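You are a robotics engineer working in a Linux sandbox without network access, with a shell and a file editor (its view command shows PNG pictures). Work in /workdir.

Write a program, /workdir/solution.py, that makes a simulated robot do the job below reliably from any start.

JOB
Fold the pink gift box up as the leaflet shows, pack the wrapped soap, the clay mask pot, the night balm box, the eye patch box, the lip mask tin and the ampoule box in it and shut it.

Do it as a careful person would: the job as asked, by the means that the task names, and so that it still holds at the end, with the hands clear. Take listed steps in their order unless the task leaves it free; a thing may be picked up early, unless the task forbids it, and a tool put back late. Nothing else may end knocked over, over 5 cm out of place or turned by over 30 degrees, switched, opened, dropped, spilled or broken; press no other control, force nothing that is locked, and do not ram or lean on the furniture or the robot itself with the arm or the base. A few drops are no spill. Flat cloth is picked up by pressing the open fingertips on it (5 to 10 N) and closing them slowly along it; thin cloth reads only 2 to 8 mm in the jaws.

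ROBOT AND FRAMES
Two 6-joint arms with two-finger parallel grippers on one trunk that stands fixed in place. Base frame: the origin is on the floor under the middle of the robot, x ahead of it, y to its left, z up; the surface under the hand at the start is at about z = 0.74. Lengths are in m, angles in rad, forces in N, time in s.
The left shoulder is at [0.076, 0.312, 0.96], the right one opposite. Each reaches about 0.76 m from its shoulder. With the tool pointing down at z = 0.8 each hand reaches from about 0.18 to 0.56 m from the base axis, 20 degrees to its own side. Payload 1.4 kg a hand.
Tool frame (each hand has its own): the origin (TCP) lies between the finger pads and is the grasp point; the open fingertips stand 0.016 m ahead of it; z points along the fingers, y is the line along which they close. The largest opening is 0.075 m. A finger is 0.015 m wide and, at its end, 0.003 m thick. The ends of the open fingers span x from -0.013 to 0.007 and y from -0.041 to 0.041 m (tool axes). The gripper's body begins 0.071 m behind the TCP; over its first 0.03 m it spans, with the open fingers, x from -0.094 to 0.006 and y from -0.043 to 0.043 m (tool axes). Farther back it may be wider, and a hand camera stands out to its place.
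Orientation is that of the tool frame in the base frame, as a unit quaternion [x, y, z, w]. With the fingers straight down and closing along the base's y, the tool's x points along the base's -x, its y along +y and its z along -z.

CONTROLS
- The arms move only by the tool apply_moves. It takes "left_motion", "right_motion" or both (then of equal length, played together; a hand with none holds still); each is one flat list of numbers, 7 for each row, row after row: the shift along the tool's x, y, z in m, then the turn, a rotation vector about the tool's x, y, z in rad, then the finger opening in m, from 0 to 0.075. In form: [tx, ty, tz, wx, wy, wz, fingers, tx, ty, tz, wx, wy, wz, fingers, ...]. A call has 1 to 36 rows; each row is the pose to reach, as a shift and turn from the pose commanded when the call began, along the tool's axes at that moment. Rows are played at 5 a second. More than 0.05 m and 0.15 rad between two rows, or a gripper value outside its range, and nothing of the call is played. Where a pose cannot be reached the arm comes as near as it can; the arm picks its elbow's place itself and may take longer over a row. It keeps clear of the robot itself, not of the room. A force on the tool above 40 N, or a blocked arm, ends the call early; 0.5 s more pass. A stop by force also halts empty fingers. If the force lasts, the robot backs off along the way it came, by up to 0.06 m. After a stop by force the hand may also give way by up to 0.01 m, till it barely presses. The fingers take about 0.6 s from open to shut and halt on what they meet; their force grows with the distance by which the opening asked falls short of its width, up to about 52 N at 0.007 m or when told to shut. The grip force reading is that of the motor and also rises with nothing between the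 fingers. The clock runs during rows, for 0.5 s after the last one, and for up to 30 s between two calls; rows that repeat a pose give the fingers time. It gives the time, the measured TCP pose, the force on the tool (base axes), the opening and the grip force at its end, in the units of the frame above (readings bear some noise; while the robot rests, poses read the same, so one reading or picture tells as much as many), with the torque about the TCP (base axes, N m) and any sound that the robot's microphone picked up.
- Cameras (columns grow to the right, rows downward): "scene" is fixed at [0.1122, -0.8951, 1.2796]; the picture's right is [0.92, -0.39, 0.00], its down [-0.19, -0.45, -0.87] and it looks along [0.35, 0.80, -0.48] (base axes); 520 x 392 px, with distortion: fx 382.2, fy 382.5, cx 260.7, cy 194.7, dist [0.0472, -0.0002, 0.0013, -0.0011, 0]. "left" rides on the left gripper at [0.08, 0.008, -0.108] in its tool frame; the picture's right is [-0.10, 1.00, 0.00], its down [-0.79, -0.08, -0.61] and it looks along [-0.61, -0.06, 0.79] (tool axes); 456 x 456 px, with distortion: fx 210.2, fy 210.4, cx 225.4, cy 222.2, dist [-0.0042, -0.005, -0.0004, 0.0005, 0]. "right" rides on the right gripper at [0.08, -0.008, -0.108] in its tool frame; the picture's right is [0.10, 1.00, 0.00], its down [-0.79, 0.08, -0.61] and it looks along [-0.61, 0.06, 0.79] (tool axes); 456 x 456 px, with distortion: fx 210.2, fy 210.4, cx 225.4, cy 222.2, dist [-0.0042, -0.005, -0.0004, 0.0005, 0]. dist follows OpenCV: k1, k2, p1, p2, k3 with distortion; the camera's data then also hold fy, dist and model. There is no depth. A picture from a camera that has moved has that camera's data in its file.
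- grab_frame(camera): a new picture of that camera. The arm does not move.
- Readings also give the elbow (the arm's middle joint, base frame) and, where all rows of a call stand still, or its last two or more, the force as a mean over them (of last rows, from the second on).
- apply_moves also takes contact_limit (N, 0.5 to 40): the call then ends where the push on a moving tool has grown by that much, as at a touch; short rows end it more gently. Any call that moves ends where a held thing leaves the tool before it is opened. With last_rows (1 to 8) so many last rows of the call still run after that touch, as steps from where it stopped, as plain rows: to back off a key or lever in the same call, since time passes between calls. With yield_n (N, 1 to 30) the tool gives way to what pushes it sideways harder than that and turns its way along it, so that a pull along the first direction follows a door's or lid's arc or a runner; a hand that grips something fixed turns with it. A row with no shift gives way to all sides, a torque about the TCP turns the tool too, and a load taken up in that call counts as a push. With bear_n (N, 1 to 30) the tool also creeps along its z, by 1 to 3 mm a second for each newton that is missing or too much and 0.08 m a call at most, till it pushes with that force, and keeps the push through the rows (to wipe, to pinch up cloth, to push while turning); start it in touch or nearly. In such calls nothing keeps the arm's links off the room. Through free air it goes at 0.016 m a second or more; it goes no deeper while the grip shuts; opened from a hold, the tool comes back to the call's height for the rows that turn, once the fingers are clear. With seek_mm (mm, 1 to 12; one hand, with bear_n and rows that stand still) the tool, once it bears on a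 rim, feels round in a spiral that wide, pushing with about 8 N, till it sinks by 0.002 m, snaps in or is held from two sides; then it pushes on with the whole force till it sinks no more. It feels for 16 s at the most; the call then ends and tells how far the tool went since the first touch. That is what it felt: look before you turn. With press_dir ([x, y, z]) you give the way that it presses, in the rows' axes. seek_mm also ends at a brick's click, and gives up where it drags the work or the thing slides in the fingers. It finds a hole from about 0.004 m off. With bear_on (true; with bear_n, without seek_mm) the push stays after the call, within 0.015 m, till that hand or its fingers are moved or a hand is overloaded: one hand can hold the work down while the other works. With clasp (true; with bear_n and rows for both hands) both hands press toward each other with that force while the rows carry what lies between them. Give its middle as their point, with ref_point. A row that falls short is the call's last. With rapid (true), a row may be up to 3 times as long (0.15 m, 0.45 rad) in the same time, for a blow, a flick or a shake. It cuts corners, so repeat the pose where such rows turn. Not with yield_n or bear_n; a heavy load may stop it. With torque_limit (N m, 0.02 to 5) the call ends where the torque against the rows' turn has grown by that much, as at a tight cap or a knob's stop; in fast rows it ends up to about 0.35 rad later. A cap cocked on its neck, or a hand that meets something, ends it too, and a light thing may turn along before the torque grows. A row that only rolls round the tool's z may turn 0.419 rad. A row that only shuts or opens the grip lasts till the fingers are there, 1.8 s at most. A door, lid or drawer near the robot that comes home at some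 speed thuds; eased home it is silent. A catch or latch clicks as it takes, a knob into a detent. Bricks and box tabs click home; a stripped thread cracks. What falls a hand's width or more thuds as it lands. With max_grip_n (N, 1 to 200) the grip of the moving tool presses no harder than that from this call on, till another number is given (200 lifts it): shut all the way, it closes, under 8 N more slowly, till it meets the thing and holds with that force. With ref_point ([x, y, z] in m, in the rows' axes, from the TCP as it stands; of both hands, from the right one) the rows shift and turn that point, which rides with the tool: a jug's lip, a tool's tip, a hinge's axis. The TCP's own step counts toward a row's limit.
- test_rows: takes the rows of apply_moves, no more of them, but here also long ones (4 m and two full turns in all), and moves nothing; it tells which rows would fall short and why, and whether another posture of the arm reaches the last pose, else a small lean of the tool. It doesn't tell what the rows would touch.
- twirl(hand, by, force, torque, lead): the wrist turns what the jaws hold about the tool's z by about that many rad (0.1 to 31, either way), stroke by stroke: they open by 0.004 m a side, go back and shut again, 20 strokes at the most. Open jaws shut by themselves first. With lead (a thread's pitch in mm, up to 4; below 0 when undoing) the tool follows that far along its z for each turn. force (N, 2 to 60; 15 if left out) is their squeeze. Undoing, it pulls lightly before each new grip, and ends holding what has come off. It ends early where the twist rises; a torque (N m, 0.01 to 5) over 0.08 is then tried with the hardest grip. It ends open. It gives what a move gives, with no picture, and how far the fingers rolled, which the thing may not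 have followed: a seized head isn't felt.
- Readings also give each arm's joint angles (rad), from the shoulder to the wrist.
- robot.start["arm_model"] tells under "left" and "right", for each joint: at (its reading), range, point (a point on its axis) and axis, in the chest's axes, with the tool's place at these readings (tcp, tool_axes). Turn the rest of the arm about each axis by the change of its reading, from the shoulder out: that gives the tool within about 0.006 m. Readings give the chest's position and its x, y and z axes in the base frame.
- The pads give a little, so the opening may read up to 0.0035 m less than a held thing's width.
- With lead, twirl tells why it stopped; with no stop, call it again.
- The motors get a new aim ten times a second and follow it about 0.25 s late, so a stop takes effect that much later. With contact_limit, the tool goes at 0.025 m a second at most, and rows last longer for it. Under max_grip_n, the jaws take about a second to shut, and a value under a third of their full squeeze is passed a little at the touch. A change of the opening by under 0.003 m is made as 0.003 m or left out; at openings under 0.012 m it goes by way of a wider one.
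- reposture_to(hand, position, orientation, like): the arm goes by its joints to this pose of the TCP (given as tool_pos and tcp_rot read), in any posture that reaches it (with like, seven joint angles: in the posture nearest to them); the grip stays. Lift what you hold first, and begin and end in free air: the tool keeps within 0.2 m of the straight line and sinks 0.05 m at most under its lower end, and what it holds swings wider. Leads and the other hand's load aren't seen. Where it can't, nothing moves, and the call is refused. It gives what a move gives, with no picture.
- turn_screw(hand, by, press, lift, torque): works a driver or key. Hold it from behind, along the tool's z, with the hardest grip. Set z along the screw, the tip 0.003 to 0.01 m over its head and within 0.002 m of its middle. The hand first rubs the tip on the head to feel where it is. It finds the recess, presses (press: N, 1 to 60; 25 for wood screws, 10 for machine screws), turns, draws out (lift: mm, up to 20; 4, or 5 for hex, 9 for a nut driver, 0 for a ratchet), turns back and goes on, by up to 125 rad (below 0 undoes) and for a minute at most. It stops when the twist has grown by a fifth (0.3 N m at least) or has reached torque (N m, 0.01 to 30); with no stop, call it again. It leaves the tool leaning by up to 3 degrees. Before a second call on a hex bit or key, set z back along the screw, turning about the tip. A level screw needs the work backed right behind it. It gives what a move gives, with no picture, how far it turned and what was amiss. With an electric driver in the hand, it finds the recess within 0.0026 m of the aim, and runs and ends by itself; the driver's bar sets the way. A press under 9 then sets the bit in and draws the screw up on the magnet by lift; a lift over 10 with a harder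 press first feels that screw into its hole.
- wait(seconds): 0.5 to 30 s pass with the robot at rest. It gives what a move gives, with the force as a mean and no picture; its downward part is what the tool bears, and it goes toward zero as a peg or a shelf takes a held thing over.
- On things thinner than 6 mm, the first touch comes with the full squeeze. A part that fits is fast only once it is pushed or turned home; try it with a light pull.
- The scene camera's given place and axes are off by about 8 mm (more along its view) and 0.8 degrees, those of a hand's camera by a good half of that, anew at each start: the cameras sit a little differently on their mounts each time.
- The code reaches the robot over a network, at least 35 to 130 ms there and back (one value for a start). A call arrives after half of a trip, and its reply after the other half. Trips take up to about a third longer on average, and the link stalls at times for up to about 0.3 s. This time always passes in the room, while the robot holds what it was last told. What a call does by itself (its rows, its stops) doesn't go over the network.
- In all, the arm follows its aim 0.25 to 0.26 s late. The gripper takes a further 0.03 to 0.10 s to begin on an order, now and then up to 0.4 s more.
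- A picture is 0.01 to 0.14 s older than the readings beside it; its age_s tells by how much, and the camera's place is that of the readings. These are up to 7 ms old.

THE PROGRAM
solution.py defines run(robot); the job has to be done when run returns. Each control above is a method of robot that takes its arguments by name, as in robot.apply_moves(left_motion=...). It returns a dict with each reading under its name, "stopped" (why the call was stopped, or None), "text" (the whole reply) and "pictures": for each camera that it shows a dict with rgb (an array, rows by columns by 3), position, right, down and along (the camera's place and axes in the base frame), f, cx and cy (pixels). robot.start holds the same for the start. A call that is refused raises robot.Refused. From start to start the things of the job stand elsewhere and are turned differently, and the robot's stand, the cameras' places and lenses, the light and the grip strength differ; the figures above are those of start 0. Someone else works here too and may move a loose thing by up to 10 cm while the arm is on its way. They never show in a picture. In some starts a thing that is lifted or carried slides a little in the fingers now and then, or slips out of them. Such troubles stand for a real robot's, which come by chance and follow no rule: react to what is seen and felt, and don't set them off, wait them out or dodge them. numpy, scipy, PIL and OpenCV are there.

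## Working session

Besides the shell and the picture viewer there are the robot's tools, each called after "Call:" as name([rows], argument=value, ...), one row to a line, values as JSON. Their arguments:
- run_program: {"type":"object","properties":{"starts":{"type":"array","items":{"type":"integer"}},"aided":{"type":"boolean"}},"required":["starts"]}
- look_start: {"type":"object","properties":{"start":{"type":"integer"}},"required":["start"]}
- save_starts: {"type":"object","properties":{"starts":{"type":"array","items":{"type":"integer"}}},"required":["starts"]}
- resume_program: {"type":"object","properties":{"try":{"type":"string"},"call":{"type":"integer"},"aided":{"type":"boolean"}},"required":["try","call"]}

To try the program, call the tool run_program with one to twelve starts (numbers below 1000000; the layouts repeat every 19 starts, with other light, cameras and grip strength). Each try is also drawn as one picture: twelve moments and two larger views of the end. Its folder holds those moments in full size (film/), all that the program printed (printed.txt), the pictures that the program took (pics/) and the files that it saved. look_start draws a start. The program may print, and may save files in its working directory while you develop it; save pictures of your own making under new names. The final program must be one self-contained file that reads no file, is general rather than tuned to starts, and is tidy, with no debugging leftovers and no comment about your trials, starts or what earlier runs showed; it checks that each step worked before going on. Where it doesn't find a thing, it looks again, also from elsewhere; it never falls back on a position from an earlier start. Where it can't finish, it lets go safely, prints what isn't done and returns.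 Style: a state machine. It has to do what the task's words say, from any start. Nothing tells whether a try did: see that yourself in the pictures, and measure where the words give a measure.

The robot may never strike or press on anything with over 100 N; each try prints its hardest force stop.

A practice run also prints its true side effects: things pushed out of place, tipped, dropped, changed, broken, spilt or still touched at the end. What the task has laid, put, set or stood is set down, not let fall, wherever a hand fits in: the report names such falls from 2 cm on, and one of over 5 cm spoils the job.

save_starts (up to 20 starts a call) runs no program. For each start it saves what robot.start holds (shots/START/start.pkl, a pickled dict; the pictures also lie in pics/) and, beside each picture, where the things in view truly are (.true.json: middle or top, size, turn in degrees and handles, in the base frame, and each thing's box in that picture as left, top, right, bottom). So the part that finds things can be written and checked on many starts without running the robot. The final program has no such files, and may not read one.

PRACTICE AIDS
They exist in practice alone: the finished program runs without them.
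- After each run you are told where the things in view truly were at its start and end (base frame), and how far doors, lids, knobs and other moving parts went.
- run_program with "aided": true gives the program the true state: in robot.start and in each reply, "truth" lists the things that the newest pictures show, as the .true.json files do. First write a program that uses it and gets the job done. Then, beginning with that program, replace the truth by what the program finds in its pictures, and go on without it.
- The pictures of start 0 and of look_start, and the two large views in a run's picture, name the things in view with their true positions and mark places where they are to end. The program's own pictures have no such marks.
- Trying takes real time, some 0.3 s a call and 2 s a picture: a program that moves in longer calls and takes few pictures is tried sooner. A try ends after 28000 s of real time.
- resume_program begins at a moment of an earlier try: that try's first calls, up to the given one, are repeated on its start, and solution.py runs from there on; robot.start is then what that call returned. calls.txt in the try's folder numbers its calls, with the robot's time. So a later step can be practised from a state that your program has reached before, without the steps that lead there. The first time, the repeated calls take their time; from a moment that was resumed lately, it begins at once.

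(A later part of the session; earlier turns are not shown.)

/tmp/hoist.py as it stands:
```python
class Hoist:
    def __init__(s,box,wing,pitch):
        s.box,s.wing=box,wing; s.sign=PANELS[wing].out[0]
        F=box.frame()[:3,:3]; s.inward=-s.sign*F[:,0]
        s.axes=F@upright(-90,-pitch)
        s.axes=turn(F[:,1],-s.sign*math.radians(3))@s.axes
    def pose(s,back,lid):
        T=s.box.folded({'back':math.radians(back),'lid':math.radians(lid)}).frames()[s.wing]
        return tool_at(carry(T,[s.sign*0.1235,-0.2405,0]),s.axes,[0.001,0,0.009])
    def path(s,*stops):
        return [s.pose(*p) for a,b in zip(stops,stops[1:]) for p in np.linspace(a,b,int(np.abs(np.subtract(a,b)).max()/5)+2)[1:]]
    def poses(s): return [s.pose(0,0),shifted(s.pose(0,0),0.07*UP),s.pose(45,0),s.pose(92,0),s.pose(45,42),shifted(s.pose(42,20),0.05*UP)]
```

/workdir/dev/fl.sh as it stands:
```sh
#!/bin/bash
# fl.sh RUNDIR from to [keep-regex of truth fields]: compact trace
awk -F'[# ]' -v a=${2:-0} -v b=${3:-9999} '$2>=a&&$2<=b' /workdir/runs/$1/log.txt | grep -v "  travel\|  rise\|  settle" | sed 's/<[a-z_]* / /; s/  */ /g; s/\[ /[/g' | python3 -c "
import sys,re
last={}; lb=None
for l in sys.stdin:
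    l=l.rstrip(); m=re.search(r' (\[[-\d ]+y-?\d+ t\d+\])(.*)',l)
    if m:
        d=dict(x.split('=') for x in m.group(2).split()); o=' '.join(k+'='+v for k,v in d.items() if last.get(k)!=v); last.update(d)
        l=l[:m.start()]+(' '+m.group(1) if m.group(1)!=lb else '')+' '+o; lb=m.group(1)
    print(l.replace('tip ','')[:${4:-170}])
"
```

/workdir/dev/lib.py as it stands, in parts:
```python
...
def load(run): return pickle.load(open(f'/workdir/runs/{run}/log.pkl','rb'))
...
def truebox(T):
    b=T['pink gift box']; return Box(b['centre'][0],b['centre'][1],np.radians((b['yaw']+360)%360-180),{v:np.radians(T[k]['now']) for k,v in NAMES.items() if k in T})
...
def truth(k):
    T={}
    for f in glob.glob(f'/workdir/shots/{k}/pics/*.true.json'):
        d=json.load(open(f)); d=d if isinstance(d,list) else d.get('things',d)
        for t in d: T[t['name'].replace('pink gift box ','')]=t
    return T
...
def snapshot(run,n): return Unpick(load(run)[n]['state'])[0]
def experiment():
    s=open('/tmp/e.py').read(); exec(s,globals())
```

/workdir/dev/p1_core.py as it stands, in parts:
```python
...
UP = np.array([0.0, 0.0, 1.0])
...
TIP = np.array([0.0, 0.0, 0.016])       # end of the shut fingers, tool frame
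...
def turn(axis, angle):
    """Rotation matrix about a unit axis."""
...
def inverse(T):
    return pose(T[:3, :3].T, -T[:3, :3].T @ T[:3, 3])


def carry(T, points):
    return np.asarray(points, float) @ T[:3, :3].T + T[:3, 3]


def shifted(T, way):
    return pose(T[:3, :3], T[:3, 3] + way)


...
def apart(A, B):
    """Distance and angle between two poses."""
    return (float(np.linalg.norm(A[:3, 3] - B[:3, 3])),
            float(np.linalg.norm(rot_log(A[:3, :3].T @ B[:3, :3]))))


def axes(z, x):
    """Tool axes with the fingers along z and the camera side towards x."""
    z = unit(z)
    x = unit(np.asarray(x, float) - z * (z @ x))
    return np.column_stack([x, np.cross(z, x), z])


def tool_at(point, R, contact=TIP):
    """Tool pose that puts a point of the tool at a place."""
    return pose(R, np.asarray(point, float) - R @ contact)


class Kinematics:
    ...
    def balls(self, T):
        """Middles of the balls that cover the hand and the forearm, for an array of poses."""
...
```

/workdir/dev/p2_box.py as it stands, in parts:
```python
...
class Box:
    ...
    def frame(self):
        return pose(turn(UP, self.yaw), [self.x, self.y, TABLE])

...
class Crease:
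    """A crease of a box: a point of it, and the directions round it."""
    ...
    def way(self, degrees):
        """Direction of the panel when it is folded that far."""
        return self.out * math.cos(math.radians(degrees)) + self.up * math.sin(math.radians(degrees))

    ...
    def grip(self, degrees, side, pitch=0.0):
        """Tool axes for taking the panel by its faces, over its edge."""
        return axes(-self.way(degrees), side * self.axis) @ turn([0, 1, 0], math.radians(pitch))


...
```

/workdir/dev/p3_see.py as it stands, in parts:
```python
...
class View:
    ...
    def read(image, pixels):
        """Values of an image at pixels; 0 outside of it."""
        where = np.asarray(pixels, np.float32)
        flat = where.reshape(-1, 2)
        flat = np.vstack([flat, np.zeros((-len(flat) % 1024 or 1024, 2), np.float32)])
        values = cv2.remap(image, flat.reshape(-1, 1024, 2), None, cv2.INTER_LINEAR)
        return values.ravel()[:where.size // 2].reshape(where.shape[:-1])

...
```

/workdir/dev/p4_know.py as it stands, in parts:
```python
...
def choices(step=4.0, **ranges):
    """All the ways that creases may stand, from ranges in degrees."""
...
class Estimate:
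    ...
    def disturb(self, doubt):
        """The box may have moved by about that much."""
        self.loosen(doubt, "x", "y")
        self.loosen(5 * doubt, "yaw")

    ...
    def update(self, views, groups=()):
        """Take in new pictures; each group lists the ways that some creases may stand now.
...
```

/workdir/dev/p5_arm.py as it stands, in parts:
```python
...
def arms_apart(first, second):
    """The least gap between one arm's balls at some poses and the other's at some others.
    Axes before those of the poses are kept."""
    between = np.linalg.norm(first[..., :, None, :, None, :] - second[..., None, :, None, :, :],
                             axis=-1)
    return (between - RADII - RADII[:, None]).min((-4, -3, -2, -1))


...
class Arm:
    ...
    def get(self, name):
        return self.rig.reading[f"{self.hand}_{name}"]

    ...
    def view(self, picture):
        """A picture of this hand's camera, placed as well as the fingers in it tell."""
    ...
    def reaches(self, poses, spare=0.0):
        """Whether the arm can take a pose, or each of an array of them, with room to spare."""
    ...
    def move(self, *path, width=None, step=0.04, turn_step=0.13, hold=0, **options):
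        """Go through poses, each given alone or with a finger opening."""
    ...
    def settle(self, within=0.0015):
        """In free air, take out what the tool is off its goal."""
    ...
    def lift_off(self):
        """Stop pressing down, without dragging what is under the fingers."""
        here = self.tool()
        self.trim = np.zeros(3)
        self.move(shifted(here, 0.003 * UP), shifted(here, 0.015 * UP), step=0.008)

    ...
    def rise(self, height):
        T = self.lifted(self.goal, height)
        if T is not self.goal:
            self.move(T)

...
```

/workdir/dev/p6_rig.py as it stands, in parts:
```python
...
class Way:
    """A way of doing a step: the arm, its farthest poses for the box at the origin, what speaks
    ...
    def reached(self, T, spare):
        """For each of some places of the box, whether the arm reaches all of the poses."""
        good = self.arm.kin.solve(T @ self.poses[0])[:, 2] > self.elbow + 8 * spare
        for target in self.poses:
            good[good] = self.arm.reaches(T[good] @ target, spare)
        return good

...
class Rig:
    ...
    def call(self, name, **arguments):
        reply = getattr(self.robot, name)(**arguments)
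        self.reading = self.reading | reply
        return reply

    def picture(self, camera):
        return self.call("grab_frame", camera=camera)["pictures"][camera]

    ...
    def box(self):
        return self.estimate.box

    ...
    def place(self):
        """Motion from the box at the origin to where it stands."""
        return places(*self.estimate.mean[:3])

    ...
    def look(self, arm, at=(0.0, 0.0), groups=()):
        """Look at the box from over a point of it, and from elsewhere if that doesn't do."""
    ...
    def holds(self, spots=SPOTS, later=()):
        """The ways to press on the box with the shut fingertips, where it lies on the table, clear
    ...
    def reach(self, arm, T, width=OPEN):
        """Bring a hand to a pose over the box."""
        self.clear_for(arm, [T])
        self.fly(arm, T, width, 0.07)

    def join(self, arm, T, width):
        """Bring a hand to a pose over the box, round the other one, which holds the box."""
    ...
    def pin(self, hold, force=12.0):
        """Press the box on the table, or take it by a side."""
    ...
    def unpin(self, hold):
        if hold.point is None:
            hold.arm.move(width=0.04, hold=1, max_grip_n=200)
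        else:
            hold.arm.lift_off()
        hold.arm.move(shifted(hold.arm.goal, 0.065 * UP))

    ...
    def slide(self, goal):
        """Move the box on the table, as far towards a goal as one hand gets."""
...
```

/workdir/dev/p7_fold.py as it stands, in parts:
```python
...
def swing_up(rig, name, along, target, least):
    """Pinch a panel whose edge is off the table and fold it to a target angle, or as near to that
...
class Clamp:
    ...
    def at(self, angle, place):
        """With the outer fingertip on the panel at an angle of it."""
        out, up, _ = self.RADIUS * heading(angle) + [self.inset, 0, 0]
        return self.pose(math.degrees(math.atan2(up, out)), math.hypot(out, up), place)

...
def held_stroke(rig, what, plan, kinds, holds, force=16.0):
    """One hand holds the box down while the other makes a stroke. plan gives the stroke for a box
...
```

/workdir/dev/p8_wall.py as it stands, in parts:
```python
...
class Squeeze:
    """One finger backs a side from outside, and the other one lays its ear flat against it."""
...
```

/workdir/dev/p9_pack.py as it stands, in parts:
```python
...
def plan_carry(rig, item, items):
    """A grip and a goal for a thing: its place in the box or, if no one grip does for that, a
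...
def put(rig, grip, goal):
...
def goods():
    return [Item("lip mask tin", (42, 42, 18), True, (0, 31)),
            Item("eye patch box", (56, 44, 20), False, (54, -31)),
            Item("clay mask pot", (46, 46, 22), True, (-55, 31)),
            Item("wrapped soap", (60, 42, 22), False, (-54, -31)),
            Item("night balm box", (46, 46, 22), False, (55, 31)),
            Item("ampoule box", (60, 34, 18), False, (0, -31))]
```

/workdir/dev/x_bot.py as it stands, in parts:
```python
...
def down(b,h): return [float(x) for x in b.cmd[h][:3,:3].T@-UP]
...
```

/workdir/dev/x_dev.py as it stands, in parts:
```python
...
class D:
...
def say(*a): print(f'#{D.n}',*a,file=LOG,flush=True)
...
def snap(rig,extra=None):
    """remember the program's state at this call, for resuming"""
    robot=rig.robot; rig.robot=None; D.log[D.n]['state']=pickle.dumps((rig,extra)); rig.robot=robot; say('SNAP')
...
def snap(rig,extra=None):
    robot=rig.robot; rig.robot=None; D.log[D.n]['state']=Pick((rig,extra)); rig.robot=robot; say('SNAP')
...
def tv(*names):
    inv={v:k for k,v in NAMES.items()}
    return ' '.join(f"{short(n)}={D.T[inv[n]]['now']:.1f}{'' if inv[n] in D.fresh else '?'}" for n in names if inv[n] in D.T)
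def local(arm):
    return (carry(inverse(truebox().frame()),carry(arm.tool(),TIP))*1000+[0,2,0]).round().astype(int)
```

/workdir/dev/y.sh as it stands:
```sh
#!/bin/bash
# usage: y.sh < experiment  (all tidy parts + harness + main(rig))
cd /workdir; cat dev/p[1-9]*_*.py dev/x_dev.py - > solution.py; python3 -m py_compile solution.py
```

```bash
cd /workdir; dev/fl.sh 063_start5 867 876 120; python3 - <<'E'
import pickle
L=pickle.load(open('/workdir/runs/063_start5/log.pkl','rb'))
for n in range(852,880):
    if n in L: print(n,L[n]['T']['ampoule box']['centre'],'ampoule box' in L[n]['fresh'],end='; ')
E
python3 - <<'E'
import cv2,numpy as np
ims=[cv2.imread(f'/workdir/runs/063_start5/pics/{n}_left.png') for n in (948,969)]
cv2.imwrite('/workdir/v/a.png',np.hstack(ims))
E
```

```text
#867 off [3. 4.] -2.0 0 [0.742, 0.764]
#867 ampoule box left 5.0 True [0.365 -0.148 0.741]
#870 take l [565 258 46] err [-6 4 5] w 75.0 g 0 F [-6 0 1] [365 -113 0 y8 t0] near=90 back=34 lid=-1 flap=95 nw=94 fw=9
#872 take l [575 256 17] err [-2 1 1] w 75.0 g 0 F [-5 0 3] 
#873 take l [579 256 18] err [1 0 2] w 0.0 g 0 F [-1 0 1] 
#874 take l [565 251 87] err [6 -1 1] w 0.0 g 0 F [6 0 -1] 
#874 w 0.0
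#876 put l [345 -146 46] err [-6 5 4] w 0.0 g 0 F [-1 0 2] far=89 front=90 top=82 inner=97 fbe=94
852 [0.584, 0.257, 0.753] True; 853 [0.584, 0.257, 0.753] True; 854 [0.584, 0.257, 0.753] True; 855 [0.584, 0.257, 0.753] True; 856 [0.584, 0.257, 0.753] True; 857 [0.584, 0.257, 0.753] True; 858 [0.584, 0.257, 0.753] True; 859 [0.584, 0.257, 0.753] True; 860 [0.584, 0.257, 0.753] True; 861 [0.584, 0.257, 0.753] True; 862 [0.584, 0.257, 0.753] True; 863 [0.584, 0.257, 0.753] True; 864 [0.584, 0.257, 0.753] True; 865 [0.584, 0.257, 0.753] True; 866 [0.584, 0.257, 0.753] True; 867 [0.584, 0.257, 0.753] True; 868 [0.516, 0.208, 0.753] True; 869 [0.516, 0.208, 0.753] True; 870 [0.516, 0.208, 0.753] True; 871 [0.516, 0.208, 0.753] True; 872 [0.516, 0.208, 0.753] True; 873 [0.516, 0.208, 0.753] True; 874 [0.516, 0.208, 0.753] True; 875 [0.516, 0.208, 0.753] True; 876 [0.516, 0.208, 0.753] True; 877 [0.516, 0.208, 0.753] True; 878 [0.516, 0.208, 0.753] True; 879 [0.516, 0.208, 0.753] True; 
```

View /workdir/v/a.png

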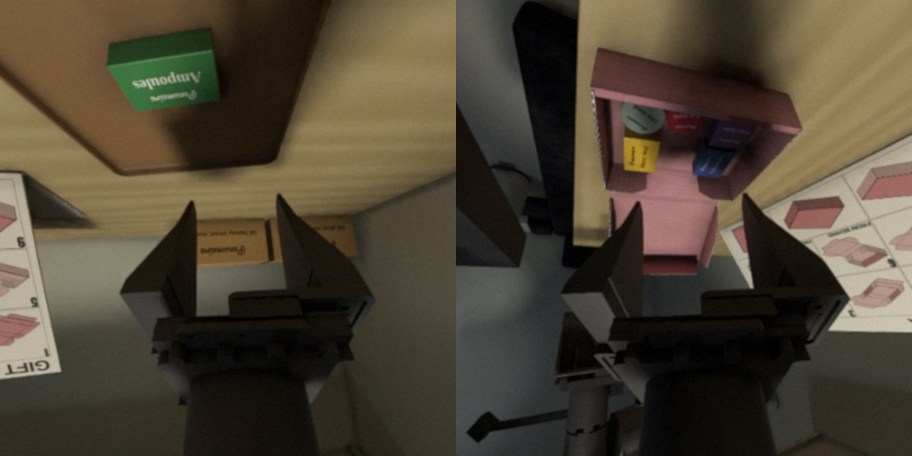

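```bash
cd /workdir
cat > /tmp/shut.py <<'E'
class Horn:
    """The hand leans outward astride the front wall: the outer finger backs the wall, and the inner
    one guides the flap in, like a shoehorn."""

    def __init__(self, box, along, side, pitch):
        crease = Crease(box, "front", along)
        self.pose = tool_at(crease.point - 0.0044 * crease.out + 0.042 * UP,
                            crease.grip(60, side, pitch))
        self.away = shifted(self.pose, 0.06 * crease.way(70))

    def poses(self):
        return [self.pose, shifted(self.pose, 0.06 * UP), self.away]

    def take(self, arm):
        arm.rig.reach(arm, self.poses()[1], 0.04)
        arm.move(self.pose, step=0.02, hold=1)
        arm.settle()
        arm.move(width=0.013, hold=2, max_grip_n=5)


class Shut:
    """The shut fingers get behind the lid's end, carry it over and press it down."""

    def __init__(self, box, along, side, lean, pitch):
        self.box, self.along, self.lean = box, along, lean
        self.crease = Crease(box, "back", along)
        self.axes = self.crease.grip(90 - lean, side, pitch)
        self.first = math.degrees(box.folds["back"] + box.folds["lid"])

    def pose(self, slant, clear=0.0):
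        """For an angle of the lid over the table behind the box."""
        back = np.interp(slant, [self.first, 98], [math.degrees(self.box.folds["back"]), 90])
        edge = self.crease.at(0.052, back) + 0.142 * self.crease.way(slant)
        depth = np.interp(slant, [130, 160], [0.035, 0.025])
        return tool_at(edge - depth * self.crease.way(max(slant, 90 - self.lean))
                       + (0.003 + clear) * self.crease.way(max(slant, 90 - self.lean) - 90), self.axes)

    def approach(self):
        T = self.pose(self.first, 0.022)
        return [shifted(T, -0.07 * T[:3, 2]), T]

    def path(self, first, last):
        return list(map(self.pose, np.linspace(first, last, int((last - first) / 4) + 2)))

    def poses(self):
        return self.approach() + self.path(self.first, 182)[::-4]
E
(echo "RESUME=('063_start5',890)"; cat /tmp/shut.py; cat <<'E'
def plan(rig):
    best=None
    H=[(k,np.array(Horn(rig.box,*k).poses())) for k in itertools.product((0,0.04,-0.04),(1,-1),(0,15,-15))]
    H=[(k,p) for k,p in H if rig.left.reaches(p,0.005).all()]
    for k in itertools.product((0,0.04,-0.04),(1,-1),(30,40,20),(0,15,-15)):
        p=np.array(Shut(rig.box,*k).poses())
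        if rig.right.reaches(p,0.005).all():
            for h,q in H:
                g=arms_apart(rig.right.kin.balls(p),rig.left.kin.balls(q)); c=200*max(0.03-g,0)+20*abs(k[0])+20*abs(h[0])+0.05*(abs(k[2]-30)+abs(k[3])+abs(h[2]))
                if best is None or c<best[0]: best=(c,g,k,h)
    return best
def main(rig,extra):
    def show(arm): say('S',local(arm),np.round(arm.get('force')),np.round(rig.left.get('force')),truth()[:22],tv('back','lid','flap','near wing','far wing','top','near','far'))
    c,g,k,h=plan(rig); say(c,g,k,h); L,R=rig.left,rig.right
    H=Horn(rig.box,*h); H.take(L); show(L)
    S=Shut(rig.box,*k); over,down=S.approach(); rig.join(R,over,0.0); R.move(down,step=0.025,hold=1); R.settle(0.003); show(R); snap(rig,(H,S))
    stops=[S.first,60,90,110,130,142,152,160,165,169]
    for a,b in zip(stops,stops[1:]): R.move(*S.path(a,b),hold=1); show(R)
    rig.picture('scene'); rig.picture('left'); snap(rig,(H,S))
    L.move(H.away,step=0.015,max_grip_n=200); show(R)
    stops=[169,174,178,180,182,184,186]
    for a,b in zip(stops,stops[1:]): R.move(*S.path(a,b),hold=1); show(R)
    R.lift_off(); show(R); R.rise(0.14); show(R); rig.call('wait',seconds=5); rig.picture('scene'); rig.picture('right'); show(R); snap(rig,(H,S))
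E
) > /tmp/e.py; cat > /tmp/t.py <<'E'
exec(open('/workdir/dev/lib.py').read()); experiment()
rig=snapshot('063_start5',890); b=plan(rig); print(b)
S=Shut(rig.model,*b[2]); print([(carry(T,TIP)*1000-[0,0,740]).round().tolist() for T in S.approach()+S.path(S.first,182)[::5]])
E
python3 /tmp/t.py; dev/y.sh < /tmp/e.py
```

```text
(3.1, np.float64(0.03755806707899153), (0.04, 1, 30, -15), (0.04, -1, 15))
[[-58.0, -276.0, 120.0], [-40.0, -243.0, 62.0], [-40.0, -224.0, 73.0], [-40.0, -181.0, 120.0], [-40.0, -132.0, 149.0], [-40.0, -81.0, 160.0], [-40.0, -39.0, 154.0], [-40.0, -7.0, 136.0], [-40.0, 23.0, 112.0], [-40.0, 40.0, 76.0]]
```

Call:
resume_program(try="063_start5", call=890, aided=true)

```text
start 5: the program ran to its end; ended at 1430 s after 31 calls; force stops 0; side effects: none; picture: runs/064_start5/film.png
truly, at the start (base frame, m): pink gift box middle [0.446, -0.199, 0.741], turned 176.0 degrees; wrapped soap middle [0.505, 0.244, 0.755], turned -86.0 degrees; pink gift box inside top [0.446, -0.2, 0.742], turned 176.0 degrees; clay mask pot middle [0.52, 0.155, 0.755], turned -69.0 degrees; night balm box middle [0.599, 0.169, 0.755], turned -87.0 degrees; eye patch box middle [0.426, 0.231, 0.754], turned -77.0 degrees; lip mask tin middle [0.441, 0.142, 0.753], turned -90.0 degrees; ampoule box middle [0.584, 0.257, 0.753], turned -78.0 degrees; pink gift box right front ear middle [0.332, -0.089, 0.741], turned to -0.0 degrees (shut 90.0, open 0.0); pink gift box right side middle [0.324, -0.19, 0.741], turned to 0.0 degrees (shut 90.0, open 0.0); goods tray middle [0.512, 0.2, 0.747], turned -81.0 degrees; pink gift box inner wall middle [0.458, -0.042, 0.741], turned to -0.0 degrees (shut 90.0, open 0.0); pink gift box wall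 top middle [0.456, -0.07, 0.741], turned to -0.0 degrees (shut 90.0, open 0.0); pink gift box front wall middle [0.453, -0.099, 0.741], turned to -0.0 degrees (shut 90.0, open 0.0); pink gift box right back ear middle [0.317, -0.29, 0.741], turned to 0.0 degrees (shut 90.0, open 0.0); pink gift box back wall middle [0.438, -0.299, 0.741], turned to -0.0 degrees (shut 90.0, open 0.0)
truly, at the end (base frame, m): pink gift box middle [0.373, -0.121, 0.741], turned -167.0 degrees; wrapped soap middle [0.329, -0.159, 0.753], turned 105.0 degrees; clay mask pot middle [0.312, -0.1, 0.753], turned 163.0 degrees; ampoule box middle [0.516, 0.208, 0.753], turned -79.0 degrees; pink gift box lid flap middle [0.363, -0.08, 0.865], turned to 94.7 degrees (shut 90.0, open 0.0); pink gift box wall top middle [0.356, -0.05, 0.793], turned to 81.9 degrees (shut 90.0, open 0.0); pink gift box front wall middle [0.356, -0.048, 0.767], turned to 89.5 degrees (shut 90.0, open 0.0); pink gift box inner wall middle [0.357, -0.053, 0.768], turned to 97.2 degrees (shut 90.0, open 0.0); pink gift box right lid wing middle [0.286, -0.152, 0.825], turned to 93.6 degrees (shut 90.0, open 0.0); pink gift box lid middle [0.379, -0.146, 0.838], turned to 57.3 degrees (shut 90.0, open 0.0); pink gift box left side middle [0.466, -0.098, 0.767], turned to 89.6 degrees (shut 90.0, open 0.0); pink gift box right side middle [0.28, -0.143, 0.767], turned to 90.2 degrees (shut 90.0, open 0.0); pink gift box right back ear middle [0.323, -0.206, 0.767], turned to 89.9 degrees (shut 90.0, open 0.0); pink gift box back wall middle [0.391, -0.196, 0.767], turned to 83.1 degrees (shut 90.0, open 0.0); goods tray middle [0.513, 0.2, 0.747], turned -81.0 degrees; gift box leaflet middle [0.731, -0.204, 0.873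], turned -96.0 degrees
truly, parts that move: pink gift box right front ear turns from 90 (shut) to 0 (open) degrees: -0 at the start, -0 to -0 on the way, -0 at the end; pink gift box right side turns from 90 (shut) to 0 (open) degrees: 0 at the start, 0 to 90.3 on the way, 90.2 at the end; pink gift box inner wall turns from 90 (shut) to 0 (open) degrees: -0 at the start, -0 to 97.2 on the way, 97.2 at the end; pink gift box wall top turns from 90 (shut) to 0 (open) degrees: -0 at the start, -0 to 81.9 on the way, 81.9 at the end; pink gift box front wall turns from 90 (shut) to 0 (open) degrees: -0 at the start, -0 to 89.5 on the way, 89.5 at the end; pink gift box right back ear turns from 90 (shut) to 0 (open) degrees: 0 at the start, 0 to 96.1 on the way, 89.9 at the end; pink gift box back wall turns from 90 (shut) to 0 (open) degrees: -0 at the start, -0 to 83.1 on the way, 83.1 at the end; pink gift box left side turns from 90 (shut) to 0 (open) degrees: 88.7 at the start, 88.7 to 89.6 on the way, 89.6 at the end
```

```bash
cd /workdir; d=$(ls runs | tail -1); echo $d; grep -v " tip \[" runs/$d/log.txt | cut -c1-190; ls runs/$d/pics/*.png
```

```text
064_start5
#890 3.1 0.03755806707899153 (0.04, 1, 30, -15) (0.04, -1, 15)
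#895 S [39 75 43] [2. 0. 3.] [2. 0. 3.] [364 -128 0 y10 t0] ne back=33.7? lid=-1.2? flap=95.3 nw=93.6 fw=91.3? top=81.9 near=90.2 far=88.8
#898 S [ -39 -236   60] [-5.  2.  1.] [ 2. -1.  2.] [364 -128 0 y10 t0] fa back=33.7? lid=-1.3 flap=95.3 nw=93.6 fw=91.3 top=81.9 near=90.2? far=88.9
#898 SNAP
#899 S [ -35 -154  133] [ 4. -2. -1.] [ 2. -0.  2.] [364 -128 0 y10 t0] fa back=33.7? lid=3.7 flap=95.3 nw=93.6 fw=91.3 top=81.9 near=90.2? far=88.9
#900 S [-39 -77 159] [-2.  0. -1.] [1. 1. 3.] [364 -128 0 y10 t0] fa back=33.7? lid=8.5 flap=95.3 nw=93.6 fw=91.3 top=81.9 near=90.2? far=88.9
#901 S [-40 -35 154] [ 4. -2.  0.] [2. 1. 3.] [364 -128 0 y10 t0] fa back=33.7? lid=22.7 flap=95.3 nw=93.6 fw=91.3 top=81.9 near=90.2? far=88.9
#902 S [-40  -3 138] [-0. -0.  2.] [1. 1. 3.] [364 -128 0 y10 t0] fa back=33.7? lid=40.9 flap=95.3 nw=93.6 fw=91.3 top=81.9 near=90.2? far=88.9
#903 S [-41  17 125] [ 1. -1.  1.] [2. 0. 2.] [364 -128 0 y10 t0] fa back=33.7? lid=52.6 flap=95.3 nw=93.6 fw=91.3 top=81.9 near=90.2? far=88.9
#904 S [-42  31 111] [ 0. -2.  2.] [1. 0. 2.] [364 -128 0 y10 t0] fa back=33.7? lid=61.7 flap=95.2 nw=93.6 fw=91.3 top=81.9 near=90.2? far=88.9
#905 S [-42  40  97] [ 1. -2.  4.] [ 1. -0.  4.] [364 -128 0 y10 t0] fa back=33.7? lid=69.3 flap=103.0 nw=93.6 fw=91.3 top=81.9 near=90.2? far=88.9
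#906 S [-42  43  88] [ 0. -1.  3.] [0. 0. 2.] [364 -128 0 y10 t0] fa back=33.7? lid=74.3 flap=108.0 nw=93.6 fw=91.3 top=81.9 near=90.2? far=88.9
#907 S [-42  46  79] [-0. -1.  3.] [1. 1. 2.] [364 -128 0 y10 t0] ne back=33.7? lid=78.4 flap=108.8 nw=93.6 fw=91.3 top=81.9 near=90.2 far=88.9?
#909 SNAP
#910 S [-47  46  80] [ 1. -1.  2.] [ 5. -3. -3.] [373 -122 0 y14 t0] ne back=33.7? lid=78.9 flap=97.1 nw=93.6 fw=91.3 top=81.9 near=90.2 far=88.9?
#911 S [-48  47  70] [-0. -1.  3.] [ 4. -3. -1.] [373 -122 0 y14 t0] ne back=33.7? lid=82.9 flap=95.7 nw=93.6 fw=91.3 top=81.9 near=90.2 far=88.9?
#912 S [-48  49  62] [ 1. -2.  3.] [ 4. -2. -3.] [373 -122 0 y14 t0] ne back=33.7? lid=86.8 flap=94.8 nw=93.6 fw=91.3 top=81.9 near=90.2 far=88.9?
#913 S [-48  48  58] [-1. -0.  3.] [ 4. -1. -1.] [373 -122 0 y14 t0] ne back=33.7? lid=88.7 flap=94.8 nw=93.6 fw=91.3? top=81.9 near=90.2 far=88.9?
#914 S [-48  49  54] [-0. -2.  2.] [ 4. -2. -1.] [373 -122 0 y14 t0] ne back=33.7? lid=90.4 flap=94.7 nw=93.6 fw=91.3? top=81.9 near=90.2 far=88.9?
#915 S [-48  48  50] [-0. -2.  6.] [ 4. -2. -2.] [373 -122 0 y14 t0] ne back=33.7? lid=92.1 flap=94.8 nw=93.6 fw=91.3? top=81.9 near=90.2 far=88.9?
#916 S [-49  48  49] [ 0. -5. 13.] [ 4. -2. -2.] [373 -121 0 y13 t0] ne back=33.7? lid=92.0 flap=94.9 nw=93.6 fw=91.3? top=81.9 near=90.2 far=88.9?
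#917 S [-47  49  63] [ 1. -0. -3.] [ 3. -2. -2.] [373 -121 0 y13 t0] ne back=33.7? lid=86.9 flap=94.8 nw=93.6 fw=91.3? top=81.9 near=90.2 far=88.9?
#918 S [-41  49 140] [-0. -0. -2.] [ 4. -2. -2.] [373 -121 0 y13 t0] fa back=33.7? lid=57.3 flap=94.7 nw=93.6 fw=91.3 top=81.9 near=90.2? far=89.6
#921 S [-48  48 139] [ 1. -0. -2.] [ 3. -1. -0.] [373 -121 0 y13 t0] ne back=83.1 lid=57.3 flap=94.7 nw=93.6 fw=91.3? top=81.9 near=90.2 far=89.6
#921 SNAP
runs/064_start5/pics/1001_scene.png
runs/064_start5/pics/1002_right.png
runs/064_start5/pics/971_scene.png
runs/064_start5/pics/989_scene.png
runs/064_start5/pics/990_left.png
```

```bash
cd /workdir; cat /tmp/shut.py > dev/keep_shut.py; cat /tmp/hoist.py > dev/keep_hoist.py
grep -E "LOOK|SNAP" runs/054_start5/log.txt | sed -E 's/ (near|far|front|top|inner|nfe|ffe|nbe|fbe) [-0-9/?.]+//g' | cut -c1-130; sed -n '/^RESUME/,$p' runs/054_start5/solution.py | head -3
```

```text
#667 LOOK good True 0.64 at 0.345 -0.207 19 err [ 0.5 -4.8 -0.8] flap 101/95 nw 97/94 fw 94/92 0.5s
#667 SNAP
#677 LOOK good True 0.56 at 0.364 -0.144 12 err [ 2.4 -0.2  0.4] flap 98/95? nw 96/94? fw 94/92? 0.2s
#677 SNAP
#702 LOOK BAD False 0.39 at 0.364 -0.144 12 err [-0.6 -1.2  0.4] back 5/-0? lid 0/9 flap 98/95 nw 96/94? fw 94/92? 0.9s
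#702 SNAP
RESUME=('053_start5',649)
class Raise(Scoop):
    def __init__(s,box,side,lean,pitch):
```

```bash
cd /workdir; python3 - <<'E'
import cv2,numpy as np
a=cv2.imread('/workdir/runs/064_start5/pics/989_scene.png'); b=cv2.imread('/workdir/runs/064_start5/pics/990_left.png'); c=cv2.imread('/workdir/runs/064_start5/pics/1001_scene.png')
f=lambda im:cv2.resize(im[90:300,120:330],(456,456),interpolation=cv2.INTER_CUBIC)
cv2.imwrite('/workdir/v/a.png',(255*(np.hstack([f(a),b,f(c)])/255.)**0.65).astype(np.uint8))
E
```

```text
(no output)
```

View /workdir/v/a.png

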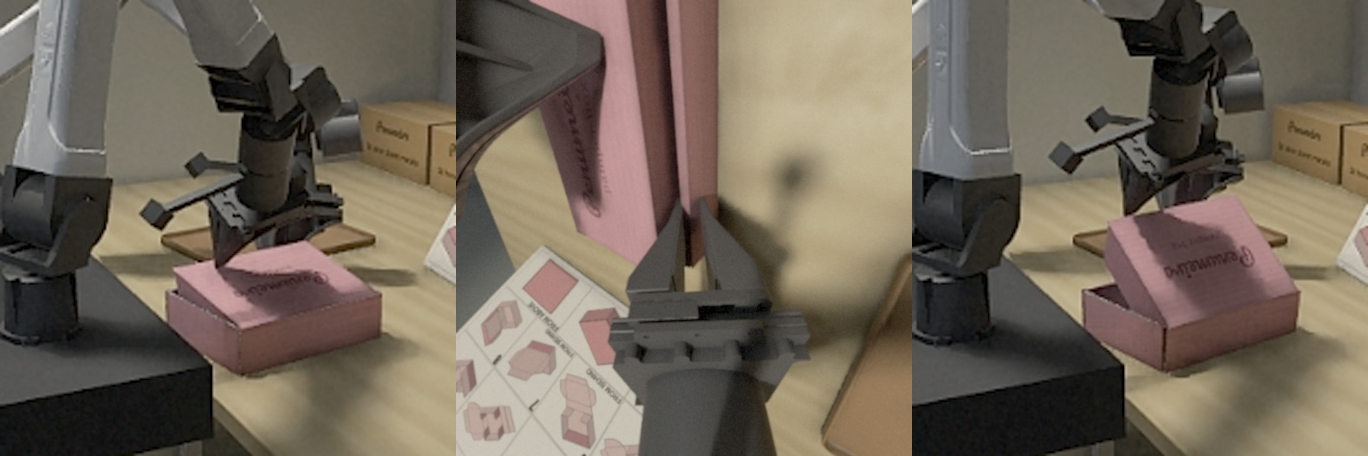

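```bash
cd /workdir; grep -E "LOOK|SNAP" runs/053_start5/log.txt | sed -E 's/ (near|far|front|top|inner|nfe|ffe|nbe|fbe) [-0-9/?.]+//g' | tail -8 | cut -c1-130; sed -n '/^def main/,$p' runs/054_start5/solution.py | head -12 | cut -c1-260; dev/fl.sh 054_start5 649 677 120 | tail -22
```

```text
#586 LOOK good True 0.64 at 0.346 -0.218 20 err [ 3.  -7.1 -0.2] nw 96/94 fw 96/93 0.5s
#586 SNAP
#613 LOOK good True 0.55 at 0.344 -0.218 20 err [ 0.3 -6.3 -0.3] flap 8/15 nw 97/94 fw 96/93 0.3s
#634 LOOK good True 0.48 at 0.342 -0.212 20 err [-0.1 -6.5 -0.4] flap 33/38 nw 97/94 fw 95/92 0.4s
#649 LOOK good True 0.52 at 0.347 -0.210 19 err [ 0.3 -5.4  0.1] flap 67/67 nw 97/94 fw 95/92 0.7s
#649 SNAP
#666 LOOK good True 0.50 at 0.353 -0.219 21 err [-0.  -2.4  0.2] flap 45/46 nw 97/94 fw 94/92 0.5s
#666 SNAP
def main(rig,extra):
    E=rig.estimate
    def show(arm): say('S',local(arm),f"w {arm.get('gripper_width')*1000:.0f}",np.round(arm.get('force')),tv('back','lid','flap','near wing','far wing'))
    clamp_down(rig,'flap',0)
    E.disturb(0.005); rig.look(rig.right,(0,-0.22),[choices(3,flap=(50,110))]); snap(rig,1)
    way,hold=rig.station([Way(rig.right,Raise(rig.model,*k).poses(),c,kind=k) for k,c in kinds_of((15,7),(0,15,-15)).items()],rig.handles(),[[0,0,0]])
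    say(way.kind); snap(rig,1)
    L,R=hold.arm,way.arm; T,over=rig.place@hold.poses
    rig.reach(L,over,0.04); L.move(T,step=0.02,hold=1); L.settle(0.003); L.move(width=0,hold=2,max_grip_n=25); L.move(shifted(T,-0.002*UP)); show(L)
    S=Raise(rig.box,*way.kind); over,near,down=S.approach(); rig.join(R,over,OPEN); R.move(near,step=0.025,hold=1); R.settle(); R.move(down,S.path()[0],step=0.01,hold=1); show(R)
    P_=S.path()
    for k in range(0,len(P_),3): R.move(*P_[k:k+3]); show(R)
#651 stroke r [430 -460 14] err [-7 5 -3] w 75.0 g 0 F [-1 0 1] [346 -203 0 y19 t0] near=89 flap=67 nw=94 fw=92 nbe=78 f
#652 touch r [426 -447 11] err [-7 4 -7] w 75.0 g 0 F [6 -2 -2] [344 -199 0 y19 t0] 
#655 touch r [431 -451 9] err [-1 1 2] w 75.0 g 0 F [1 0 1] 
#656 touch r [431 -451 7] err [-2 1 2] w 75.0 g 0 F [1 0 4] 
#657 touch r [430 -451 5] err [-2 1 1] w 75.0 g 0 F [-2 1 2] 
#658 touch r [430 -450 4] err [-2 1 3] w 75.0 g 0 F [1 -1 5] 
#659 bear r [430 -450 4] err [-2 -1 6] w 74.8 g 0 F [5 -1 13] 
#660 stroke r [422 -431 3] err [-2 -6 11] w 24.4 g 0 F [-1 2 17] [345 -200 0 y20 t0] flap=172
#661 stroke r [429 -451 13] err [1 -10 10] w 74.5 g 0 F [-2 1 12] [344 -200 0 y20 t0] flap=95
#662 lift_off r [427 -450 22] err [-3 0 -6] w 75.0 g 0 F [0 1 -3] 
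#663 stroke r [443 -471 83] err [6 -6 -3] w 75.0 g 0 F [-5 2 2] far=89
#667 LOOK good True 0.64 at 0.345 -0.207 19 err [0.5 -4.8 -0.8] near 91/89? far 92/89 front 91/90? top 89/85? inner 89/9
#667 SNAP
#669 haul r [317 -137 37] err [-4 0 4] w 40.0 g 0 F [0 -1 3] front=90 top=85 inner=94 ffe=90
#671 haul r [319 -136 32] err [-2 1 -1] w 6.2 g 31 F [-2 -2 2] top=84 inner=97
#672 haul r [344 -74 34] err [-2 0 -1] w 5.9 g 31 F [-4 -3 0] [362 -141 1 y12 t0] 
#673 haul r [344 -72 34] err [-1 2 -1] w 40.0 g 0 F [-5 -4 1] [361 -142 0 y12 t0] top=82
#674 haul r [349 -71 98] err [3 3 -5] w 40.0 g 0 F [0 0 -3] 
#677 LOOK good True 0.56 at 0.364 -0.144 12 err [2.4 -0.2 0.4] near 91/89 far 91/89 front 89/90 top 88/82 inner 88/97 fl
#677 (1, 15, -15)
#677 SNAP
```

```bash
cd /workdir
(echo "RESUME=('053_start5',634,586)"; cat dev/keep_hoist.py dev/keep_shut.py; cat <<'E'
SQ={(side,pitch):0.1*abs(pitch)+3*(side<0) for side in (1,-1) for pitch in (0,15,-15,28,-28)}
def true_item(item):
    t=D.T[item.name]; item.place=pose(turn(UP,math.radians(t['yaw'])),[*t['centre'][:2],t['foot_top_z'][0]])
def main(rig,extra):
    E=rig.estimate
    def show(arm): say('S',local(arm),f"w {arm.get('gripper_width')*1000:.0f}",np.round(arm.get('force')),tv('back','lid','flap','near wing','far wing','top'))
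    swing_up(rig,'flap',0,98,96); E.disturb(0.01); rig.look(rig.right,(0,-0.22),[choices(3,flap=(30,80))]); snap(rig,1)
    for k in range(3):
        if np.hypot(E.mean[0]-0.37,E.mean[1]+0.06)>0.02: rig.slide(np.array([0.37,-0.06,0.1]))
    snap(rig,1)
    for name in ('near back ear','far back ear'):
        arm=held_stroke(rig,name,lambda box,*k:Squeeze(box,name,*k),SQ,rig.holds([('floor',0.036),('floor',0)]),12)
        show(arm); E.disturb(0.005); rig.look(arm,(0,-0.05),[[{name:a} for a in np.radians(np.arange(60,110,4))]])
    snap(rig,1)
    way=Way(rig.right,Hoist(rig.model,'far wing',0).poses(),kind=('far wing',0))
    gap=lambda h:arms_apart(rig.right.kin.balls(rig.place@way.poses),rig.left.kin.balls(rig.place@h.poses))
    hold=max([h for h in rig.holds([('floor',0.036)],[{'back':math.radians(91)}]) if h.arm is rig.left and h.reached(rig.place[None],0)[0]],key=gap)
    say(way.kind,hold.point,gap(hold))
    rig.pin(hold,14); R=way.arm; S=Hoist(rig.box,*way.kind)
    rig.join(R,shifted(S.pose(0,0),0.07*UP),0.04); E.disturb(0.006); E.update([rig.view('right'),rig.view('scene')]); S=Hoist(rig.box,*way.kind); R.move(shifted(S.pose(0,0),0.03*UP),hold=1); R.settle(); R.move(S.pose(0,0),step=0.015,hold=1); show(R)
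    R.move(width=0,hold=2,max_grip_n=4); show(R); R.trim=R.trim+0.005*UP
    stops=[(0,0),(25,0),(50,0),(65,0),(78,0),(45,0)]
    for a,b in zip(stops,stops[1:]): R.move(*S.path(a,b),hold=1); show(R)
    R.move(width=0.016,hold=1,max_grip_n=200); R.move(shifted(R.goal,-0.05*S.axes[:,2])); show(R)
    rig.unpin(hold)
    E.disturb(0.005); rig.look(rig.left,(0,-0.03),[choices(5,back=(0,70),lid=(-10,20))]); snap(rig,1)
    items=goods()
    for it in items: true_item(it)
    for it in items:
        for k in range(4):
            true_item(it); grip,goal,final=plan_carry(rig,it,items); arm=grip.arm; was=it.place
            say(it.name,arm.hand,grip.cost,final,goal[:3,3])
            rig.reach(arm,it.place@grip.poses[1]); rig.picture(arm.hand); true_item(it)
            if apart(was,it.place)[0]>0.005: continue
            take(rig,it,grip); put(rig,grip,goal); it.place=goal; rig.picture(arm.hand)
            if final: break
    E.disturb(0.005); rig.look(rig.left,(0,0.0)); snap(rig,1)
    for it in items: say(it.name,carry(inverse(truebox().frame()),D.T[it.name]['centre'])*1000+[0,2,0])
E
) > /tmp/e.py; dev/y.sh < /tmp/e.py
```

```text
(no output)
```

Call:
resume_program(try="053_start5", call=634, aided=true)

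```text
start 5: the program ran to its end; ended at 1252 s after 182 calls; force stops 0; side effects: none; picture: runs/065_start5/film.png
truly, at the start (base frame, m): pink gift box middle [0.446, -0.199, 0.741], turned 176.0 degrees; wrapped soap middle [0.505, 0.244, 0.755], turned -86.0 degrees; pink gift box inside top [0.446, -0.2, 0.742], turned 176.0 degrees; clay mask pot middle [0.52, 0.155, 0.755], turned -69.0 degrees; night balm box middle [0.599, 0.169, 0.755], turned -87.0 degrees; eye patch box middle [0.426, 0.231, 0.754], turned -77.0 degrees; lip mask tin middle [0.441, 0.142, 0.753], turned -90.0 degrees; ampoule box middle [0.584, 0.257, 0.753], turned -78.0 degrees; pink gift box right front ear middle [0.332, -0.089, 0.741], turned to -0.0 degrees (shut 90.0, open 0.0); pink gift box right side middle [0.324, -0.19, 0.741], turned to 0.0 degrees (shut 90.0, open 0.0); goods tray middle [0.512, 0.2, 0.747], turned -81.0 degrees; pink gift box inner wall middle [0.458, -0.042, 0.741], turned to -0.0 degrees (shut 90.0, open 0.0); pink gift box wall top middle [0.456, -0.07, 0.741], turned to -0.0 degrees (shut 90.0, open 0.0); pink gift box front wall middle [0.453, -0.099, 0.741], turned to -0.0 degrees (shut 90.0, open 0.0); pink gift box right back ear middle [0.317, -0.29, 0.741], turned to 0.0 degrees (shut 90.0, open 0.0); pink gift box back wall middle [0.438, -0.299, 0.741], turned to -0.0 degrees (shut 90.0, open 0.0)
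truly, at the end (base frame, m): pink gift box middle [0.372, -0.056, 0.741], turned -175.0 degrees; wrapped soap middle [0.32, -0.091, 0.753], turned -86.0 degrees; pink gift box inside top [0.372, -0.057, 0.742], turned -175.0 degrees; clay mask pot middle [0.313, -0.031, 0.753], turned -71.0 degrees; night balm box middle [0.424, -0.017, 0.753], turned -175.0 degrees; eye patch box middle [0.428, -0.08, 0.752], turned -86.0 degrees; lip mask tin middle [0.371, -0.026, 0.751], turned 97.0 degrees; ampoule box middle [0.364, -0.089, 0.751], turned -85.0 degrees; pink gift box wall top middle [0.365, 0.017, 0.793], turned to 84.6 degrees (shut 90.0, open 0.0); pink gift box inner wall middle [0.366, 0.014, 0.768], turned to 94.6 degrees (shut 90.0, open 0.0); pink gift box right side middle [0.276, -0.064, 0.767], turned to 88.9 degrees (shut 90.0, open 0.0); pink gift box front wall middle [0.365, 0.019, 0.767], turned to 89.5 degrees (shut 90.0, open 0.0); pink gift box right back ear middle [0.31, -0.131, 0.767], turned to 94.9 degrees (shut 90.0, open 0.0); pink gift box right front ear middle [0.298, 0.01, 0.767], turned to 89.7 degrees (shut 90.0, open 0.0); pink gift box left back ear middle [0.447, -0.119, 0.767], turned to 93.7 degrees (shut 90.0, open 0.0); pink gift box left side middle [0.468, -0.047, 0.767], turned to 88.9 degrees (shut 90.0, open 0.0)
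truly, parts that move: pink gift box right front ear turns from 90 (shut) to 0 (open) degrees: -0 at the start, -32.2 to 143.7 on the way, 89.7 at the end; pink gift box right side turns from 90 (shut) to 0 (open) degrees: 0 at the start, 0 to 155 on the way, 88.9 at the end; pink gift box inner wall turns from 90 (shut) to 0 (open) degrees: -0 at the start, -0 to 156 on the way, 94.6 at the end; pink gift box wall top turns from 90 (shut) to 0 (open) degrees: -0 at the start, -0.4 to 88.1 on the way, 84.6 at the end; pink gift box front wall turns from 90 (shut) to 0 (open) degrees: -0 at the start, -0.6 to 90.6 on the way, 89.5 at the end; pink gift box right back ear turns from 90 (shut) to 0 (open) degrees: 0 at the start, -32.5 to 172 on the way, 94.9 at the end; pink gift box back wall turns from 90 (shut) to 0 (open) degrees: -0 at the start, -0.6 to 21.2 on the way, 21.1 at the end; pink gift box left side turns from 90 (shut) to 0 (open) degrees: 0 at the start, 0 to 147.3 on the way, 88.9 at the end
```

```bash
cd /workdir; d=$(ls runs | tail -1); echo $d; grep -v " tip \[" runs/$d/log.txt | sed -E 's/ (near|far|front|inner|nfe|ffe) [-0-9/?.]+//g' | cut -c1-150
```

```text
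065_start5
#649 LOOK good True 0.47 at 0.336 -0.195 20 err [ 1.9 -6.  -0.3] top 85/85? flap 47/48 nw 95/94 fw 94/92 nbe 78/78 fbe 77/78 0.4s
#649 SNAP
#659 LOOK good True 0.52 at 0.369 -0.056 6 err [ 1.1  1.4 -0.6] top 85/85 flap 46/48? nw 95/94? fw 94/92? nbe 78/78? fbe 77/78 0.1s
#659 SNAP
#673 S [-85 -83 104] w 42 [-0.  0. -2.] back=0.0? lid=0.1? flap=47.6? nw=93.8? fw=92.3? top=84.7
#678 LOOK good True 0.45 at 0.373 -0.060 6 err [ 4.5 -3.1 -0.7] top 85/85 flap 46/48? nw 95/94? fw 94/92? nbe 95/95 fbe 77/78 0.3s
#692 S [ 91 -92 103] w 43 [ 1. -0. -2.] back=0.0? lid=-0.0? flap=47.6? nw=93.8? fw=92.3? top=84.6
#697 LOOK good True 0.48 at 0.373 -0.058 7 err [ 4.3 -1.4 -0.5] top 85/85 flap 46/48? nw 96/94? fw 94/92? nbe 94/95 fbe 93/94 0.3s
#697 SNAP
#697 ('far wing', 0) [-0.06   0.036  0.741] 0.02154186129257584
#707 LOOK BAD False 0.35 at 0.373 -0.058 7 err [ 4.3 -1.4 -0.5] top 85/85 flap 46/48? nw 96/94? fw 94/92 nbe 94/95 fbe 93/94? 0.1s
#710 S [  91 -239   24] w 40 [-1.  0.  2.] back=0.0? lid=-0.0 flap=47.6? nw=93.8? fw=92.3 top=84.6
#711 S [  94 -238   23] w 2 [ 5. -0.  3.] back=0.0? lid=-0.0 flap=47.6? nw=93.8? fw=92.4 top=84.6
#712 S [  94 -209   90] w 2 [ 2.  1. -5.] back=0.0? lid=-0.0? flap=47.6 nw=93.8? fw=91.9 top=84.6
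#713 S [  93 -153  141] w 2 [-7. -1. -6.] back=0.0? lid=-0.0? flap=47.6 nw=93.8? fw=91.5 top=84.6
#714 S [  92 -112  158] w 2 [-8. -3. -8.] back=0.0? lid=-0.0? flap=47.6 nw=93.8? fw=90.9 top=84.6
#715 S [ 91 -81 164] w 2 [-8. -6. -7.] back=0.0? lid=-0.0? flap=47.6 nw=93.8? fw=89.8 top=84.6
#716 S [  95 -166  135] w 2 [7. 2. 1.] back=0.0? lid=-0.0? flap=47.6 nw=93.8? fw=91.0 top=84.6
#718 S [ 100 -166  184] w 16 [ 0.  0. -1.] back=0.0? lid=-0.0? flap=47.6? nw=93.8? fw=91.0 top=84.6
#723 LOOK good True 0.40 at 0.366 -0.057 5 err [-2.3  0.7 -0.6] top 85/85 back 20/21 flap 46/48? nw 96/94? fw 92/91 nbe 95/95 fbe 93/94? 0.7s
#723 SNAP
#723 lip mask tin left 2.1 True [ 0.363 -0.026  0.741]
#739 eye patch box left 3.1999999999999997 True [ 0.423 -0.083  0.741]
#753 clay mask pot left 2.3 True [ 0.308 -0.032  0.741]
#769 wrapped soap left 2.6 True [ 0.315 -0.093  0.741]
#783 night balm box left 3.3 True [ 0.418 -0.021  0.741]
#799 ampoule box left 4.0 True [ 0.369 -0.088  0.741]
#816 LOOK good True 0.46 at 0.369 -0.055 5 err [-3.4  2.6 -0.1] top 85/85 back 21/21? flap 46/48? nw 96/94? fw 93/91? nbe 95/95 fbe 93/94 0.1s
#816 SNAP
#816 lip mask tin [ 1.618 31.973 11.   ]
#816 eye patch box [ 53.695 -26.789  12.   ]
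#816 clay mask pot [-56.597  32.047  13.   ]
#816 wrapped soap [-54.853 -28.335  13.   ]
#816 night balm box [55.201 36.319 13.   ]
#816 ampoule box [-10.846 -30.177  11.   ]
```

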